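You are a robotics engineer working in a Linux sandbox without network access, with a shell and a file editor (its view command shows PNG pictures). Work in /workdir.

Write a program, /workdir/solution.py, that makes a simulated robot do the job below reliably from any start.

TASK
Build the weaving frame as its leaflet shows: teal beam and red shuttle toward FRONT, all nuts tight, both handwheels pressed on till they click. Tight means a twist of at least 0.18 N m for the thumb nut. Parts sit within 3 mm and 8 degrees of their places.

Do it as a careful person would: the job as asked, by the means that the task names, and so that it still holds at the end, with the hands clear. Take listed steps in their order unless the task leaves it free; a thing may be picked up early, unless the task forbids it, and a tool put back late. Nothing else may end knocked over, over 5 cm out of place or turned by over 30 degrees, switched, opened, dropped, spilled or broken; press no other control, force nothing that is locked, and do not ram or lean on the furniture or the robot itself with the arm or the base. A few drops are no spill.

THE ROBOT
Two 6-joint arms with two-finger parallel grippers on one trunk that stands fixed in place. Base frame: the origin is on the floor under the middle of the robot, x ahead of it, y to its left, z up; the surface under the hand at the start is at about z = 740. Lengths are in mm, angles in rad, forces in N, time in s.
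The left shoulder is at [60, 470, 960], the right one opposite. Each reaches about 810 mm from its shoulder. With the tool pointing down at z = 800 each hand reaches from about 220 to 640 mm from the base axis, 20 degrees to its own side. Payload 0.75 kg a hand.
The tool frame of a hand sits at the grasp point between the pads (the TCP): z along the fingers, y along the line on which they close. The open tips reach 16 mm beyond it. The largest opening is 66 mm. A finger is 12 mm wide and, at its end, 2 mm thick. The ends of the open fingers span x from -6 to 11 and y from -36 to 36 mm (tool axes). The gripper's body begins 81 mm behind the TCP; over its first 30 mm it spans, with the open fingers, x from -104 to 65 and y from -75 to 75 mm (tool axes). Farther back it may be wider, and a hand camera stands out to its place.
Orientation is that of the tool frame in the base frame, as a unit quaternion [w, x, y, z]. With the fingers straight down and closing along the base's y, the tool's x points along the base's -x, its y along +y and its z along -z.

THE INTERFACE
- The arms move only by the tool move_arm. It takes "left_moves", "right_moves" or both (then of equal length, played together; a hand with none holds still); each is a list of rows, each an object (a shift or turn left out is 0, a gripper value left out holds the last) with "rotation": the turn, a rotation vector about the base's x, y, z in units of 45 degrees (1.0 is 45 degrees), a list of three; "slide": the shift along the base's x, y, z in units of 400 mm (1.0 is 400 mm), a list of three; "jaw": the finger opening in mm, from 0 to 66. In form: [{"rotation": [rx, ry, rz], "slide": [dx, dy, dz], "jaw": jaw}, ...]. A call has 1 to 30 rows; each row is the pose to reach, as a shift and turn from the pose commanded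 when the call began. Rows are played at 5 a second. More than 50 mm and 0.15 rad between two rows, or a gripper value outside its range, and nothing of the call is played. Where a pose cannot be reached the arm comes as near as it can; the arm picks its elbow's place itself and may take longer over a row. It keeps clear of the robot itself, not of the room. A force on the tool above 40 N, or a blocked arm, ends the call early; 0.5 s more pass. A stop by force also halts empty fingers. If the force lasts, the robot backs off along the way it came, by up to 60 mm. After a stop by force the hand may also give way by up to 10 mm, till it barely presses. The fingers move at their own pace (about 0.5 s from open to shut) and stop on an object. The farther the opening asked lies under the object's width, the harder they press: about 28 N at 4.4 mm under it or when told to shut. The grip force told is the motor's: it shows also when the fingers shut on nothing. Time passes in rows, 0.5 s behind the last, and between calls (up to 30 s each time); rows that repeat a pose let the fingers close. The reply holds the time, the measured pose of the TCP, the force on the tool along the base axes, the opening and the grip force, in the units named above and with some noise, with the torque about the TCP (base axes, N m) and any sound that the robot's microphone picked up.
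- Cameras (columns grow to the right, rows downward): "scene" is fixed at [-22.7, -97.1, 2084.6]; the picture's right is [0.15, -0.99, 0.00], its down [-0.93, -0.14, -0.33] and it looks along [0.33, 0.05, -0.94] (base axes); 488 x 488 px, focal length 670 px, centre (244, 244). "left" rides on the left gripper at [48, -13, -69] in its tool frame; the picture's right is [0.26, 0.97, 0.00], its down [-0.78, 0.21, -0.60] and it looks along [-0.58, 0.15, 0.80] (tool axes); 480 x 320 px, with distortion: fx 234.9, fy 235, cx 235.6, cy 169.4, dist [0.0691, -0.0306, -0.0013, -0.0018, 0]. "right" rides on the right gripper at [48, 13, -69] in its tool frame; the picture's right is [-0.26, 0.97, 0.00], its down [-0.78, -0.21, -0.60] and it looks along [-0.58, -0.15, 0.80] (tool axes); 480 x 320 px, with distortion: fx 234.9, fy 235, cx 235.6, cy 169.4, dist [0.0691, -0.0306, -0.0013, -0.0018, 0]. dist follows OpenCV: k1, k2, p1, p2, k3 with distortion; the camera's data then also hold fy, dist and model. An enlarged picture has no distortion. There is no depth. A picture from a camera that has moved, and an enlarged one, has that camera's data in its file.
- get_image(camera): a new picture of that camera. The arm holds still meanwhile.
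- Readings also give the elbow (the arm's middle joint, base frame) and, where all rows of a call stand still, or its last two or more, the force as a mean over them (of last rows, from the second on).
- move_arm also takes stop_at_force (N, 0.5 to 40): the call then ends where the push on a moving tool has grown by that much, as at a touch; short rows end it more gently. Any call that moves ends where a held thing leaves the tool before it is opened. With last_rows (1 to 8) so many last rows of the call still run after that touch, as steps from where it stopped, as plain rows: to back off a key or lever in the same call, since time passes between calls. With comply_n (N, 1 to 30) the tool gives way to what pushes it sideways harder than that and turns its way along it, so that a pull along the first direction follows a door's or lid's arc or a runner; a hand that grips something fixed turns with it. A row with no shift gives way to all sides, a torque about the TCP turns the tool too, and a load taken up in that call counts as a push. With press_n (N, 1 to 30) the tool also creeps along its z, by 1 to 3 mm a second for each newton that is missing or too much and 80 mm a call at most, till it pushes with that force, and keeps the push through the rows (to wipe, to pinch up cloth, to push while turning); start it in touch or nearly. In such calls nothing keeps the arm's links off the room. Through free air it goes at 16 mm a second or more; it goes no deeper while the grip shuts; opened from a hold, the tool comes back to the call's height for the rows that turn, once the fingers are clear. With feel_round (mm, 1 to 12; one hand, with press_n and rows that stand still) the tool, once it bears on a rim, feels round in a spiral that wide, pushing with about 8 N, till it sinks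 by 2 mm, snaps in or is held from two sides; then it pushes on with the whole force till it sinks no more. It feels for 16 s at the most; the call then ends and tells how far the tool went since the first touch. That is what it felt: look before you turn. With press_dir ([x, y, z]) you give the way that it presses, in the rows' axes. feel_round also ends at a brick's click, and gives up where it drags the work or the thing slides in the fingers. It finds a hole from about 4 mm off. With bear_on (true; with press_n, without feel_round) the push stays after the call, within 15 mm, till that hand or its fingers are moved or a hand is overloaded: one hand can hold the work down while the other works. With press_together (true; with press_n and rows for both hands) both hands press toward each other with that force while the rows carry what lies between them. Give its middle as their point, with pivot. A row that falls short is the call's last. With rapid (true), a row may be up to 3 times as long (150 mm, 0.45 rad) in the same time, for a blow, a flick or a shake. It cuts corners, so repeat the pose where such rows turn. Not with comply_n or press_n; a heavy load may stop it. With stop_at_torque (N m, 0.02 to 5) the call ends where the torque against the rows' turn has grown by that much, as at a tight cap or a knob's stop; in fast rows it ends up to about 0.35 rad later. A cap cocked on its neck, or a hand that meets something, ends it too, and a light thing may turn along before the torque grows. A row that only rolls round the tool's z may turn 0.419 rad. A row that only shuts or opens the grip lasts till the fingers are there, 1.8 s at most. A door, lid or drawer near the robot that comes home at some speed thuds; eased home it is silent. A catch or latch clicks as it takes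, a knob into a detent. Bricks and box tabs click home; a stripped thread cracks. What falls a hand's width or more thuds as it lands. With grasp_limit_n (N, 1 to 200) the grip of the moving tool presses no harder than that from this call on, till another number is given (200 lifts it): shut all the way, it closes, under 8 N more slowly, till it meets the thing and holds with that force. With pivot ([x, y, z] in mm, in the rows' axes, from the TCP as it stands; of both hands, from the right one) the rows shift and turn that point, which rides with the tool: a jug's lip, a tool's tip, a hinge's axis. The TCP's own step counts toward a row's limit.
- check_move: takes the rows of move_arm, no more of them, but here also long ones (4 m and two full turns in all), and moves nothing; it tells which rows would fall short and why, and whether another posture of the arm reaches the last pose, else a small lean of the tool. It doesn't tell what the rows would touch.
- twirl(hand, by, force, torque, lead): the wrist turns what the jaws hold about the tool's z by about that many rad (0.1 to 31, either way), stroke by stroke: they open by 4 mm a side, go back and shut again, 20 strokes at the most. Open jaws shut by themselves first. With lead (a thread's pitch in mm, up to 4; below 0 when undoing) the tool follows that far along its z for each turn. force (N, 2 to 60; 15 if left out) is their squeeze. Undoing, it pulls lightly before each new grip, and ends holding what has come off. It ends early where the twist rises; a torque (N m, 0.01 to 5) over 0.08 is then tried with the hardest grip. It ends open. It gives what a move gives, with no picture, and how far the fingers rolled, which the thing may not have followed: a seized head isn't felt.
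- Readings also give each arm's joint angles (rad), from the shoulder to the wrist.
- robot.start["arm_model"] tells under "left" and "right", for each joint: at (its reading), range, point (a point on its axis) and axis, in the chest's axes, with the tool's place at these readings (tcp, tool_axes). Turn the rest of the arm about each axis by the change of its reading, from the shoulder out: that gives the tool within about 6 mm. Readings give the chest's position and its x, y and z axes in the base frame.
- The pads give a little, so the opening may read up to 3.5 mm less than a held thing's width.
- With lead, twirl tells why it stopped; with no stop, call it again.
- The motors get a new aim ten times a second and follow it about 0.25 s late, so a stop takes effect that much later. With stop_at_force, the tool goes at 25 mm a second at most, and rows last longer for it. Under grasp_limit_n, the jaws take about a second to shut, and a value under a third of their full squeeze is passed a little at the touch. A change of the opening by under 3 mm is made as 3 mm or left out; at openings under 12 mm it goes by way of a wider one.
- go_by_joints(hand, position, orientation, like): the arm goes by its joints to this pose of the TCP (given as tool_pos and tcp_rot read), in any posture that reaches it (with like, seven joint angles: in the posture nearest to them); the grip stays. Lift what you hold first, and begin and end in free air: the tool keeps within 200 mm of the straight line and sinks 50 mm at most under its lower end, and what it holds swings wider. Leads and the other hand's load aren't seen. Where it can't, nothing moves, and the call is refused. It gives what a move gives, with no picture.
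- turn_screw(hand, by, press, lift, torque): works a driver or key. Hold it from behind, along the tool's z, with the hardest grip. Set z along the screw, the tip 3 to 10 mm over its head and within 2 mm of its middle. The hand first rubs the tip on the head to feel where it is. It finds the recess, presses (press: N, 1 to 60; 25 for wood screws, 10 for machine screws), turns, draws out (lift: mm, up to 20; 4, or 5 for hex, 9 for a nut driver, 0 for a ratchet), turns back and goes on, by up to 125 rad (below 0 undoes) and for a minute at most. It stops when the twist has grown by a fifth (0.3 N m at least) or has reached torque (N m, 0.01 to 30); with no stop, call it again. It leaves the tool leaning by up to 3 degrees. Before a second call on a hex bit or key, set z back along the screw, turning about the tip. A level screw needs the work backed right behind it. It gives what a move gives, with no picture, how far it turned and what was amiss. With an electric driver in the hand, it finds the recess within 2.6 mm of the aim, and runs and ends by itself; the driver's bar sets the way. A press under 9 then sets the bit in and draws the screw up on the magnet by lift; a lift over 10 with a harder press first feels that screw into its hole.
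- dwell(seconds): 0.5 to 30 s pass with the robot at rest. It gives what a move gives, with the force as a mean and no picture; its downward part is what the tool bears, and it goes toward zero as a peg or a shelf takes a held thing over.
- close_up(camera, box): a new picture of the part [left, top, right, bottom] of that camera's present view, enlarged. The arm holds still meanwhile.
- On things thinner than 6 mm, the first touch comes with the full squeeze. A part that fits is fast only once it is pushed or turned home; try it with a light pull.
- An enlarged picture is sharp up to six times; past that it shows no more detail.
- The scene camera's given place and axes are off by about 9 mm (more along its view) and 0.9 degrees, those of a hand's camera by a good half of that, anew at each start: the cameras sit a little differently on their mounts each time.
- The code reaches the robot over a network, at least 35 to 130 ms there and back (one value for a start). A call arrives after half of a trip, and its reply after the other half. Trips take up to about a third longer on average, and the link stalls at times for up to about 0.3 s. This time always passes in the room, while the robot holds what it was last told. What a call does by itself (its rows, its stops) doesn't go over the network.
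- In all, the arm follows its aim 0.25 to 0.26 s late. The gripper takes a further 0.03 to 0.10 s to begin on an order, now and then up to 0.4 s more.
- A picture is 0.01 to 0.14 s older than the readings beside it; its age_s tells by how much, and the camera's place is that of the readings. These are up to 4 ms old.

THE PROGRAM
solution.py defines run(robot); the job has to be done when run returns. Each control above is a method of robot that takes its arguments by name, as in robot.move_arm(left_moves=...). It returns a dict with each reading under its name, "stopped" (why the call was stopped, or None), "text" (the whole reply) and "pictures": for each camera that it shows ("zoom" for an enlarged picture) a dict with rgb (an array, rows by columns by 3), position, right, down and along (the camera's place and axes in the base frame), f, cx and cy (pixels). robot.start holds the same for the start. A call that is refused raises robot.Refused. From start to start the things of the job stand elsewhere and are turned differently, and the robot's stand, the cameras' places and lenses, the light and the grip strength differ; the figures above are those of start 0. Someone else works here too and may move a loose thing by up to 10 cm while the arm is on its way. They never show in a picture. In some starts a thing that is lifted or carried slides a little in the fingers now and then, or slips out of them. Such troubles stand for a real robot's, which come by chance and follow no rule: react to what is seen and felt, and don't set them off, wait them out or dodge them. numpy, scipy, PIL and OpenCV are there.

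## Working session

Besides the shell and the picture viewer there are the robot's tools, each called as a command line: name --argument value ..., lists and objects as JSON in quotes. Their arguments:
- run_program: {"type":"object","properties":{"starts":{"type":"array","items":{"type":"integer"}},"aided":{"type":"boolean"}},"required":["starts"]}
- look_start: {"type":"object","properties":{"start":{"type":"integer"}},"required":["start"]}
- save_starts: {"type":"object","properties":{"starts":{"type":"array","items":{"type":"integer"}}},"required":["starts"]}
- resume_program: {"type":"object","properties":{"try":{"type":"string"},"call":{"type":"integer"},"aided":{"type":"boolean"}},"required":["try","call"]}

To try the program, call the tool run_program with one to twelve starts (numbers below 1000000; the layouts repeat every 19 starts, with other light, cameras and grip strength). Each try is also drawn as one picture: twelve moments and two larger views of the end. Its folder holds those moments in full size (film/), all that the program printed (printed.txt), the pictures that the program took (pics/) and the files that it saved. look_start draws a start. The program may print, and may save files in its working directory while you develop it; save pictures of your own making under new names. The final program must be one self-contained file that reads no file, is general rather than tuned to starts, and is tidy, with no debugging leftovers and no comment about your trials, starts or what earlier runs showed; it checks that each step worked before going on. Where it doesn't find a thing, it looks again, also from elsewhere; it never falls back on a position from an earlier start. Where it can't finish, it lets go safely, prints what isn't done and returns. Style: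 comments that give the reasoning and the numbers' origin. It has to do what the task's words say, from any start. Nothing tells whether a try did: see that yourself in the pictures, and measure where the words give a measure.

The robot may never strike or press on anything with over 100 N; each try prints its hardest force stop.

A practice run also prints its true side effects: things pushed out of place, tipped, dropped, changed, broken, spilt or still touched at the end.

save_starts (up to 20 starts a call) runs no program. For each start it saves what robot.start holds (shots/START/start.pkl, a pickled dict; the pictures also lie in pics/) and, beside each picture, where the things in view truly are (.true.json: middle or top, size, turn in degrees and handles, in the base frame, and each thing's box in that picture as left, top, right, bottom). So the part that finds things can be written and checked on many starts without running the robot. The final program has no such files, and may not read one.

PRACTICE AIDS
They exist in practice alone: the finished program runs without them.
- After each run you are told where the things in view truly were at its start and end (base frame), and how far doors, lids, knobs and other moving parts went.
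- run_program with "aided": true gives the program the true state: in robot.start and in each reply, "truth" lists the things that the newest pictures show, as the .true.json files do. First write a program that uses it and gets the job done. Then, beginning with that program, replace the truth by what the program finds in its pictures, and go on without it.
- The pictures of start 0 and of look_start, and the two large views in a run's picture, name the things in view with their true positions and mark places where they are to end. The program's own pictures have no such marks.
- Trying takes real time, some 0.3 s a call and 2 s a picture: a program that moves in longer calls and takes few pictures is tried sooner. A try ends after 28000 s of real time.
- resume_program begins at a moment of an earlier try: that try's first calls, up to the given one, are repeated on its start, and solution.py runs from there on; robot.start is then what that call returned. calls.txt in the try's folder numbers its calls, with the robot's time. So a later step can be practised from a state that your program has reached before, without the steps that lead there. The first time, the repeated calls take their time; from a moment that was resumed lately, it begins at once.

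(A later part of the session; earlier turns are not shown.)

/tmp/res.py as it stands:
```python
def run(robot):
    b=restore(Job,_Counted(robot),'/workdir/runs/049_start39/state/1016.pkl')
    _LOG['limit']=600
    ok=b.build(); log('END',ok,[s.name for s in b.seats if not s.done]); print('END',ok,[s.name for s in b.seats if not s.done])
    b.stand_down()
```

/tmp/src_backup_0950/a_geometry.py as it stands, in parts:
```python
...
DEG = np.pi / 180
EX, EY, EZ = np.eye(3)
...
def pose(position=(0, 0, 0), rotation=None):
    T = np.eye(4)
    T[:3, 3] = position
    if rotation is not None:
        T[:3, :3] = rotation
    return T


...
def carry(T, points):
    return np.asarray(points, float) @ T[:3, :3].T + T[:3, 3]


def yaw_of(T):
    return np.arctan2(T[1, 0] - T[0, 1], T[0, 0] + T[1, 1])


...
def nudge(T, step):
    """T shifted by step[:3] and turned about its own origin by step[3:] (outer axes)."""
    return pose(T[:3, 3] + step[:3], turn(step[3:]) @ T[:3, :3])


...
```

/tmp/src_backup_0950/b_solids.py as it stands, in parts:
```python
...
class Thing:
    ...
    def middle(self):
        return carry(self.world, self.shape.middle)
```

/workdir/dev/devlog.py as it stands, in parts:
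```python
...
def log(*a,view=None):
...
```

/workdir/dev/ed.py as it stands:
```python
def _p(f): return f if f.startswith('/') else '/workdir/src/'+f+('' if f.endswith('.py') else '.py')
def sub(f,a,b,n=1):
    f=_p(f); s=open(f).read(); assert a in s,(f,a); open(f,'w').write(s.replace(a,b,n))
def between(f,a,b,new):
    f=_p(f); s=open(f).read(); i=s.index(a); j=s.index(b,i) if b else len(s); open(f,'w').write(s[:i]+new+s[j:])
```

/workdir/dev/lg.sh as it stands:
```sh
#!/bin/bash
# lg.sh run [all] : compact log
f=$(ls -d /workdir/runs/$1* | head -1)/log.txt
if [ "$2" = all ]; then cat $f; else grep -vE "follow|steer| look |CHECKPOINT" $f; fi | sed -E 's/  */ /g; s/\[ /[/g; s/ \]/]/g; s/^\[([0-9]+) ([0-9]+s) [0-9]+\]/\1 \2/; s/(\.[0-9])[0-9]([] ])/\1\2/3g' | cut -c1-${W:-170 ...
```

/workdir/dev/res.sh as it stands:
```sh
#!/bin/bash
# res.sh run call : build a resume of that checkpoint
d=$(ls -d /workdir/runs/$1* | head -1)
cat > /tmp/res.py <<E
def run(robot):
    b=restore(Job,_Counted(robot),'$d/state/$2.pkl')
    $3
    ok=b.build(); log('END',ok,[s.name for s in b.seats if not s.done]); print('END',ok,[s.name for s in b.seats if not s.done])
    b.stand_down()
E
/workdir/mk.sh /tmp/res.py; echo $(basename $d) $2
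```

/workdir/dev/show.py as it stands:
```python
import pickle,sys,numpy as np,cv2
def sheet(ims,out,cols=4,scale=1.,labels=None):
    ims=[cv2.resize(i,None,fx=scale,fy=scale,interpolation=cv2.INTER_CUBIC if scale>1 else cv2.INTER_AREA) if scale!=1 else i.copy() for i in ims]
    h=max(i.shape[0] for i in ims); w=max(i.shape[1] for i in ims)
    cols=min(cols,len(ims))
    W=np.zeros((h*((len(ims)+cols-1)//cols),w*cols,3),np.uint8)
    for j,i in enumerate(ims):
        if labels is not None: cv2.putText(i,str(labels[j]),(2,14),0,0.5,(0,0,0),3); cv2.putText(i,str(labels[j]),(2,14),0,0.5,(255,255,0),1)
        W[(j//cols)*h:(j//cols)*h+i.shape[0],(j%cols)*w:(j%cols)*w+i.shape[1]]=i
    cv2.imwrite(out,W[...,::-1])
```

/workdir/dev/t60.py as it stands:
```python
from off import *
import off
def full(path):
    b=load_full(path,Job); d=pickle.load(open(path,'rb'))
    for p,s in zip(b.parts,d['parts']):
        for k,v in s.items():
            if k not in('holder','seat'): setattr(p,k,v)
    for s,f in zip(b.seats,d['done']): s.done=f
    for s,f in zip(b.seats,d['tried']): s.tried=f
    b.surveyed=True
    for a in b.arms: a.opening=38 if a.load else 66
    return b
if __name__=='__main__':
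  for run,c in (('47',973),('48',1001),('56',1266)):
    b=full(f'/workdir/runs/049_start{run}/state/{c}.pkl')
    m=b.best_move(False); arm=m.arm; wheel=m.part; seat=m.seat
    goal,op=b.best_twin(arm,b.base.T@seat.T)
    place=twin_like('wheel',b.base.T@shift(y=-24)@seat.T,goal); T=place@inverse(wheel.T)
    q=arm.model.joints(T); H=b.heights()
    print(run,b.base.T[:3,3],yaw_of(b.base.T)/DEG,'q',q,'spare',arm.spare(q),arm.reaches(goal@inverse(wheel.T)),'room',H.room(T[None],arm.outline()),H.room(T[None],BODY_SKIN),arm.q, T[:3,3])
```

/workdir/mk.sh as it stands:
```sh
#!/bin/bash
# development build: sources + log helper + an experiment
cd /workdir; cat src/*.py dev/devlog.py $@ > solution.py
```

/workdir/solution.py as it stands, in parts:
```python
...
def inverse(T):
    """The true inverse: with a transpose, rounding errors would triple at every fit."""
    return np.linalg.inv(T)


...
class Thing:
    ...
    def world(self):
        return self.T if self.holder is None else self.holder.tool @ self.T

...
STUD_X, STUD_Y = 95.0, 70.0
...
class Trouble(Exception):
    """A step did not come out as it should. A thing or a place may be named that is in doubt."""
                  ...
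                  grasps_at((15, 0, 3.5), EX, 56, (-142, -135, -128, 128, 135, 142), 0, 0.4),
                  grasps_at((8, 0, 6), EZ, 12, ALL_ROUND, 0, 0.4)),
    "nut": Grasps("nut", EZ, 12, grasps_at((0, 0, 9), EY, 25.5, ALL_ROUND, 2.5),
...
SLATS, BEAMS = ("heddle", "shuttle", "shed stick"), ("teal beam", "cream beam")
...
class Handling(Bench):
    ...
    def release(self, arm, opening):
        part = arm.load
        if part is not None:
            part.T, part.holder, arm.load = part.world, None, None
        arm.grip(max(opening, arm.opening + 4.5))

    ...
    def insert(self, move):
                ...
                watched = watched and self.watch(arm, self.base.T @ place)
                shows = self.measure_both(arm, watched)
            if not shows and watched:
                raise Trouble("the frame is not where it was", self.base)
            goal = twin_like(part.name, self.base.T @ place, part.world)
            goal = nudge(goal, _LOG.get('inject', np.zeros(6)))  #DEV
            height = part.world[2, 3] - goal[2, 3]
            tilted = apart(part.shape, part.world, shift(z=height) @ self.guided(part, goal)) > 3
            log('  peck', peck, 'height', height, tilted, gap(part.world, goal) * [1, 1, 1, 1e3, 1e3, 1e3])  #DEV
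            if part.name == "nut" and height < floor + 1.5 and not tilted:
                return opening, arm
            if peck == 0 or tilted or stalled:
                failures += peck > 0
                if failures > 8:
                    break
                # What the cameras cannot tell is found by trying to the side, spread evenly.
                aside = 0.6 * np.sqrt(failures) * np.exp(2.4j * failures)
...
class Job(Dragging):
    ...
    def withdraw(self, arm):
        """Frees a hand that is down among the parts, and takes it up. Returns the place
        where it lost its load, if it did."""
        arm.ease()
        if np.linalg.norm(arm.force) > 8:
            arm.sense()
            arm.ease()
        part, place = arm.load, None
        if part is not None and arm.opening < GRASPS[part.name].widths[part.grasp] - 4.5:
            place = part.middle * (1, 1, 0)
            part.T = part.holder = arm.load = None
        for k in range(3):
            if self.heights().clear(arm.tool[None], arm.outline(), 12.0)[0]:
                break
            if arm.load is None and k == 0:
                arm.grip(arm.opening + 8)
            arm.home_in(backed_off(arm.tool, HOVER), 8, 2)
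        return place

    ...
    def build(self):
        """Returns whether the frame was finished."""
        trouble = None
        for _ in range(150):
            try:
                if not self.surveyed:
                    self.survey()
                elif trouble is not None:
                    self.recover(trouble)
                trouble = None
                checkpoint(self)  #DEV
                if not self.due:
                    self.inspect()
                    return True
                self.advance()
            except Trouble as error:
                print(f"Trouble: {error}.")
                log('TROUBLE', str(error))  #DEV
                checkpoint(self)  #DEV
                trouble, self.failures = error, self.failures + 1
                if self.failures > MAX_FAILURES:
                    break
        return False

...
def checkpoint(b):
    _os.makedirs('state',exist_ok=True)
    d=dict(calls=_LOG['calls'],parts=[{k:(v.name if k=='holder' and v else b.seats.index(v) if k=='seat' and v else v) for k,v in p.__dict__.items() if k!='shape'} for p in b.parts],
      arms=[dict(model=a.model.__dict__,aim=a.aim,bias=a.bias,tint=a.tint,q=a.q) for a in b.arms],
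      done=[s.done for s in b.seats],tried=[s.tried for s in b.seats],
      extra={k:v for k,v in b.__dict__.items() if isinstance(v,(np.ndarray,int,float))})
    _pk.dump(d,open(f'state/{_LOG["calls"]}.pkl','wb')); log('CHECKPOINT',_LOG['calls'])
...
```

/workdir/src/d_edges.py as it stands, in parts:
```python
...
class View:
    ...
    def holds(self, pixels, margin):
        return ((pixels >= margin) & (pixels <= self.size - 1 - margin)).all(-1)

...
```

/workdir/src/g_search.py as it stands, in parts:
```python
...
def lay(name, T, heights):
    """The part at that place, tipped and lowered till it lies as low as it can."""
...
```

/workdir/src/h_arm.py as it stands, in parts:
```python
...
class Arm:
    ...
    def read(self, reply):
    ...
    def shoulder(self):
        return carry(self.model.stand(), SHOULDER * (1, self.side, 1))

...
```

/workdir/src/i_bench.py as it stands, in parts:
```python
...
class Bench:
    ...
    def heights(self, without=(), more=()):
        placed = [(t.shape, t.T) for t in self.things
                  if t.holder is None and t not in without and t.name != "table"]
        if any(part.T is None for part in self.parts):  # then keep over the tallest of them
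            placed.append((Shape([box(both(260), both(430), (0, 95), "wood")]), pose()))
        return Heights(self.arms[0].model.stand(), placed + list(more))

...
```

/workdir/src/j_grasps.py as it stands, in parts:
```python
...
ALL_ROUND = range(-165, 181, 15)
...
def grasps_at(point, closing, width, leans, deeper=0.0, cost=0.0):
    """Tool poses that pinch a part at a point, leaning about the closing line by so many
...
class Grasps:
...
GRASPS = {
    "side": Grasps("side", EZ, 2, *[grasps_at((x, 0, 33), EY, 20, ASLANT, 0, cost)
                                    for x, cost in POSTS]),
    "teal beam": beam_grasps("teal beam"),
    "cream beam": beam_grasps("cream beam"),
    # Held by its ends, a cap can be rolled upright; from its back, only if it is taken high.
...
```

```bash
cd /workdir; for s in 38 39 40 41 43 45 47 48 51 53 56; do echo "== $s"; python - <<E
import re
L=open('runs/049_start$s/log.txt').read().splitlines()
seen=False
for i,l in enumerate(L):
    if 'CHECKPOINT' in l: seen=True
    if seen and (' found ' in l or 'TROUBLE' in l and ('not where' in l or 'otherwise' in l or 'not show' in l)):
        print(re.sub(r'\s+',' ',l)[:110])
E
done | head -70; cat runs/049_start51/printed.txt | tail -22 | cut -c1-300
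```

```text
== 38
[877 1308s 2285] TROUBLE the nut lies otherwise than planned for
[883 1318s 2296] TROUBLE the nut is not where it was
[891 1334s 2309] found nut 0.88 [-136. 269. 8.3] [-0. -0. 1.] 4
== 39
[515 662s 927] TROUBLE the cap is not where it was
[566 714s 1023] TROUBLE the nut is not where it was
[578 740s 1046] found nut 0.89 [-50.6 189.8 8.2] [0. 0. 1.] -179
[922 1335s 2319] TROUBLE the nut is not where it was
[1081 1609s 2904] found wheel 0.72 [-26. -69.7 47.7] [0. 0. 1.] 76
[1162 1729s 3231] found wheel 0.75 [-54.6 -82.2 47.5] [ 0.01 -0. 1. ] 67
== 40
[490 625s 825] found cap 0.88 [119.2 233.4 7.6] [-0.14 -0.04 0.99] 31
[863 1226s 2053] TROUBLE the nut is not where it was
[875 1249s 2070] found nut 0.76 [-143.1 -274. 8.4] [0. 0. 1.] 180
[1238 1775s 2895] found shuttle 0.55 [-100.3 47.5 56.8] [-0.06 -0. 1. ] 6
[1260 1810s 2926] found shuttle 0.57 [-100.5 47.6 57.5] [-0.05 -0. 1. ] 6
== 41
== 43
== 45
[197 257s 339] TROUBLE the cap is not where it was
[207 271s 351] found cap 0.86 [190.6 173.7 1.7] [-1. -0.03 -0.02] -87
[854 1217s 2166] TROUBLE the nut is not where it was
== 47
[295 409s 523] TROUBLE the teal beam is not where it was
[307 432s 536] found shuttle 0.58 [ -75.3 -244.2 25.6] [-0. -0. 1.] 0
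[309 436s 539] TROUBLE the teal beam is not where it was
[321 458s 553] found shuttle 0.57 [ -75.4 -243.7 27. ] [-0.01 0. 1. ] 0
== 48
[423 557s 829] TROUBLE the cap does not show in the hand
== 51
[646 807s 1320] TROUBLE the cap is not where it was
[656 829s 1332] found cap 0.53 [221.6 311.3 -1.6] [-0.12 0.06 0.99] 14
== 53
[1414 2028s 3876] TROUBLE the heddle does not show in the hand
[2115 2806s 4921] found shed stick 0.5 [ 85.5 331.5 8.2] [-0.03 -1. -0.01] -91
== 56
[113 162s 215] TROUBLE the teal beam is not where it was
[122 178s 226] TROUBLE the teal beam is not where it was
[130 191s 235] TROUBLE the teal beam is not where it was
[932 1270s 2120] TROUBLE the nut is not where it was
[941 1288s 2133] found nut 0.87 [-35.5 178.4 8.3] [-0. 0. 1.] -3
Trouble: the fingers did not get round the base.
Trouble: the cap does not go in.
Trouble: the cap is not where it was.
Trouble: no way to bring the cap to its place.
Trouble: no way to bring the cap to its place.
Trouble: no way to bring the cap to its place.
Trouble: no way to bring the cap to its place.
Trouble: no way to bring the cap to its place.
Trouble: no way to bring the cap to its place.
Trouble: no way to bring the cap to its place.
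Trouble: no way to bring the cap to its place.
Trouble: no way to bring the cap to its place.
Trouble: no way to bring the cap to its place.
Trouble: no way to bring the cap to its place.
Trouble: no way to bring the cap to its place.
Not done: cap, nut, nut, nut, nut, wheel, wheel, heddle, shuttle, shed stick.
```

```bash
cd /workdir/dev; cat > t78.py <<'E'
from t60 import *
import core
rng=np.random.default_rng(0)
G0=GRASPS['cap']
def fam(*more):
    return Grasps("cap", EZ, 1, grasps_at((14, 0, 6.5), EY, 20, ALL_ROUND),grasps_at((15, 0, 6.5), EX, 56, ALL_ROUND, 0, 0.4),
                  grasps_at((15, 0, 3.5), EX, 56, (-142, -135, -128, 128, 135, 142), 0, 0.4),grasps_at((8, 0, 6), EZ, 12, ALL_ROUND, 0, 0.4),*more)
L=(37,44,51)
G1=fam(grasps_at((3,0,9),EY,20,[-a for a in L]+list(L),0,1),grasps_at((27,0,9),EY,20,[-a for a in L]+list(L),0,1),grasps_at((15,0,9),EX,56,[-a for a in L]+list(L),0,1))
tot=np.zeros(5); bad=[]
for s in (38,39,40,41,42,43,45,47,48,51,53,56):
    st=sorted(int(os.path.basename(p)[:-4]) for p in glob.glob(f'/workdir/runs/049_start{s}/state/*.pkl'))[0]
    b=full(f'/workdir/runs/049_start{s}/state/{st}.pkl')
    H=b.heights([p for p in b.parts[1:]]); a=b.arms[0]; r=np.zeros(5)
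    for c in [p for p in b.parts if p.name=='cap']:
        for k in range(14):
            d=rng.uniform(30,100)*np.exp(1j*rng.uniform(0,6.28)); T=nudge(c.T@pose(c.shape.middle),np.r_[d.real,d.imag,0,0,0,rng.uniform(-.5,.5)])@pose(-c.shape.middle)
            m=carry(T,c.shape.middle)
            if m[0]>150 and m[1]>340 or m[1]>420 or m[0]<-185 or (m[0]>185 and m[1]<235): continue
            T=lay('cap',T,H); ok=[]
            for G,sk in ((G0,[0]),(G1,[0]),(G0,[0,-.25,.25,-.5,.5]),(G1,[0,-.25,.25,-.5,.5])):
                GRASPS['cap']=G
                Ts=[nudge(T@pose(c.shape.middle),np.r_[0,0,0,0,0,y])@pose(-c.shape.middle) for y in sk]
                ok.append(any(np.isfinite(holds(arm,'cap',Ts,H)).any() for arm in b.arms))
            r+=np.r_[1,~np.array(ok)]
            if not ok[0]: bad.append((s,carry(T,c.shape.middle).round(),T[:3,2].round(1),round(yaw_of(T)/DEG),ok))
    print(s,a.shoulder.round(),r,[c.middle[:2].round().tolist() for c in b.parts if c.name=='cap']); tot+=r
print(tot)
for x in bad[:40]: print(*x)
E
time python t78.py
```

```text
38 [-420.  499.  211.] [52.  2.  0.  0.  0.] [[131.0, 307.0], [-18.0, 280.0], [83.0, 370.0], [69.0, 117.0]]
39 [-415.  550.  212.] [45.  2.  2.  0.  0.] [[30.0, 276.0], [105.0, 369.0], [169.0, 276.0], [-100.0, 370.0]]
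40 [-373.  497.  210.] [56.  0.  0.  0.  0.] [[-68.0, 256.0], [30.0, 280.0], [137.0, 346.0], [-109.0, 330.0]]
41 [-422.  500.  210.] [53.  1.  1.  1.  1.] [[64.0, 274.0], [-89.0, 312.0], [171.0, 274.0], [-102.0, 372.0]]
42 [-320.  553.  211.] [40.  0.  0.  0.  0.] [[-29.0, 293.0], [-120.0, 395.0], [162.0, 343.0], [-4.0, 356.0]]
43 [-413.  451.  211.] [42.  2.  2.  1.  1.] [[196.0, 282.0], [124.0, 371.0], [-101.0, 380.0], [0.0, 352.0]]
45 [-372.  451.  211.] [52.  0.  0.  0.  0.] [[156.0, 280.0], [88.0, 256.0], [-126.0, 329.0], [-4.0, 346.0]]
47 [-363.  435.  211.] [50.  0.  0.  0.  0.] [[25.0, 307.0], [158.0, 299.0], [-53.0, 282.0], [5.0, 379.0]]
48 [-374.  553.  212.] [45.  0.  0.  0.  0.] [[172.0, 276.0], [57.0, 396.0], [-89.0, 353.0], [98.0, 293.0]]
51 [-415.  598.  210.] [49.  4.  2.  2.  1.] [[-95.0, 317.0], [159.0, 316.0], [-14.0, 293.0], [-29.0, 376.0]]
53 [-410.  401.  211.] [42.  1.  0.  0.  0.] [[132.0, 307.0], [-133.0, 330.0], [128.0, 384.0], [18.0, 370.0]]
56 [-320.  601.  212.] [51.  1.  1.  0.  0.] [[131.0, 307.0], [-37.0, 303.0], [-114.0, 375.0], [5.0, 356.0]]
[577.  13.   8.   4.   3.]
38 [94. 63. 24.] [0.2 0.  1. ] -167 [False, True, True, True]
38 [133. 107.   8.] [0.2 0.1 1. ] -159 [False, True, True, True]
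39 [184. 226.   8.] [-0.2  0.1  1. ] -30 [False, False, True, True]
39 [227. 315.  -1.] [-0.2  0.1  1. ] -21 [False, False, True, True]
41 [218. 246.  17.] [0.5 0.4 0.8] 43 [False, False, False, False]
43 [255. 299.   1.] [ 0.8  0.6 -0. ] 128 [False, False, True, True]
43 [285. 284.   1.] [ 0.9  0.5 -0. ] 119 [False, False, False, False]
51 [252. 321.  -1.] [0.1 0.1 1. ] -125 [False, True, True, True]
51 [210. 289.  -1.] [0.2 0.1 1. ] -143 [False, True, False, True]
51 [167. 226.   5.] [0.4 0.1 0.9] -165 [False, False, True, True]
51 [219. 242.  24.] [0.5 0.1 0.9] -161 [False, False, False, False]
53 [162. 297.  10.] [0.4 0.2 0.9] -107 [False, True, True, True]
56 [-181.  342.   76.] [ 0.1 -0.4  0.9] 120 [False, False, True, True]
real	0m13.558s
user	0m13.661s
sys	0m0.100s
```

```bash
cd /workdir/dev; cat > /tmp/x.py <<'E'
from ed import *
sub('j_grasps','''                  grasps_at((8, 0, 6), EZ, 12, ALL_ROUND, 0, 0.4)),''','''                  grasps_at((8, 0, 6), EZ, 12, ALL_ROUND, 0, 0.4),
                  # At the end of the reach, the leaning fingers get at its nearer upper edge.
                  *[grasps_at((x, 0, 9), closing, width, (-46, -38, 38, 46), 0, 1.5)
                    for x, closing, width in ((4, EY, 20), (26, EY, 20), (15, EX, 56))]),''')
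sub('n_job','''            part.T = part.holder = arm.load = None
''','''            part.T = part.holder = arm.load = None
        elif part is not None and part.name == "side" and any(
                (np.abs(carry(inverse(self.base.T @ seat.T), part.world[:3, 3])) < (5, 5, 54)).all()
                for seat in self.due):
            self.release(arm, 0)  # deep on its studs, it would take the frame up with it
''')
sub('n_job','''            except Trouble as error:
                print(f"Trouble: {error}.")
                log('TROUBLE', str(error))  #DEV
                checkpoint(self)  #DEV
                trouble, self.failures = error, self.failures + 1
''','''            except (Trouble, ArithmeticError, LookupError, ValueError, self.robot.Refused) as error:
                print(f"Trouble: {error}.")
                log('TROUBLE', str(error), '' if isinstance(error, Trouble) else __import__('traceback').format_exc())  #DEV
                checkpoint(self)  #DEV
                trouble = error if isinstance(error, Trouble) else Trouble(str(error))
                self.failures += 1
''')
E
PYTHONPATH=. python /tmp/x.py; cd ..; dev/res.sh 049_start39 1016 "_LOG['limit']=2000"; python -c "import ast;ast.parse(open('solution.py').read())"
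```

```text
049_start39 1016
```

resume_program --try "049_start39" --call 1016

```text
start 39: the program ran to its end; ended at 1921 s after 302 calls; force stops 0; side effects: none; picture: runs/056_start39/film.png
truly, at the start (base frame, mm): frame base middle [534.0, -102.0, 790.0], turned 5.0 degrees; frame side middle [520.0, 75.0, 771.0], turned -91.0 degrees; frame side middle [520.0, 137.0, 771.0], turned -89.0 degrees; teal cloth beam middle [507.0, -332.0, 771.0], turned 0.0 degrees; cream warp beam middle [573.0, -332.0, 771.0], turned 0.0 degrees; bearing cap middle [380.0, 290.0, 754.0], turned 29.0 degrees; bearing cap middle [510.0, 196.0, 760.0], turned -24.0 degrees; bearing cap middle [585.0, 289.0, 751.0], turned 166.0 degrees; bearing cap middle [648.0, 196.0, 755.0], turned 75.0 degrees; heddle middle [628.0, -325.0, 796.0], turned -90.0 degrees; shed stick middle [452.0, -325.0, 773.0], turned -90.0 degrees; red stick shuttle middle [405.0, -325.0, 773.0], turned -90.0 degrees; handwheel middle [346.0, -230.0, 772.0], turned -161.0 degrees; handwheel middle [346.0, -300.0, 772.0], turned -161.0 degrees; thumb nut middle [355.0, 190.0, 757.0], turned -90.0 degrees; thumb nut middle [355.0, 128.0, 757.0], turned -90.0 degrees
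truly, at the end (base frame, mm): frame base middle [406.0, -92.0, 790.0], turned -17.0 degrees; frame side middle [339.0, -72.0, 787.0], turned 163.0 degrees; frame side middle [474.0, -112.0, 787.0], turned 163.0 degrees; teal cloth beam middle [393.0, -157.0, 796.0], turned 74.0 degrees; cream warp beam middle [433.0, -31.0, 796.0], turned 75.0 degrees; bearing cap middle [316.0, -148.0, 813.0], turned 163.0 degrees; bearing cap middle [363.0, 4.0, 813.0], turned -15.0 degrees; bearing cap middle [498.0, -36.0, 813.0], turned -14.0 degrees; bearing cap middle [450.0, -188.0, 813.0], turned 163.0 degrees; heddle middle [406.0, -92.0, 816.0], turned 163.0 degrees; shed stick middle [416.0, -63.0, 806.0], turned 164.0 degrees; red stick shuttle middle [399.0, -121.0, 806.0], turned -16.0 degrees; handwheel middle [473.0, -181.0, 796.0], turned 74.0 degrees; handwheel middle [513.0, -55.0, 796.0], turned 74.0 degrees; thumb nut middle [367.0, 19.0, 830.0], turned 95.0 degrees; thumb nut middle [445.0, -203.0, 830.0], turned -169.0 degrees
END True []
```

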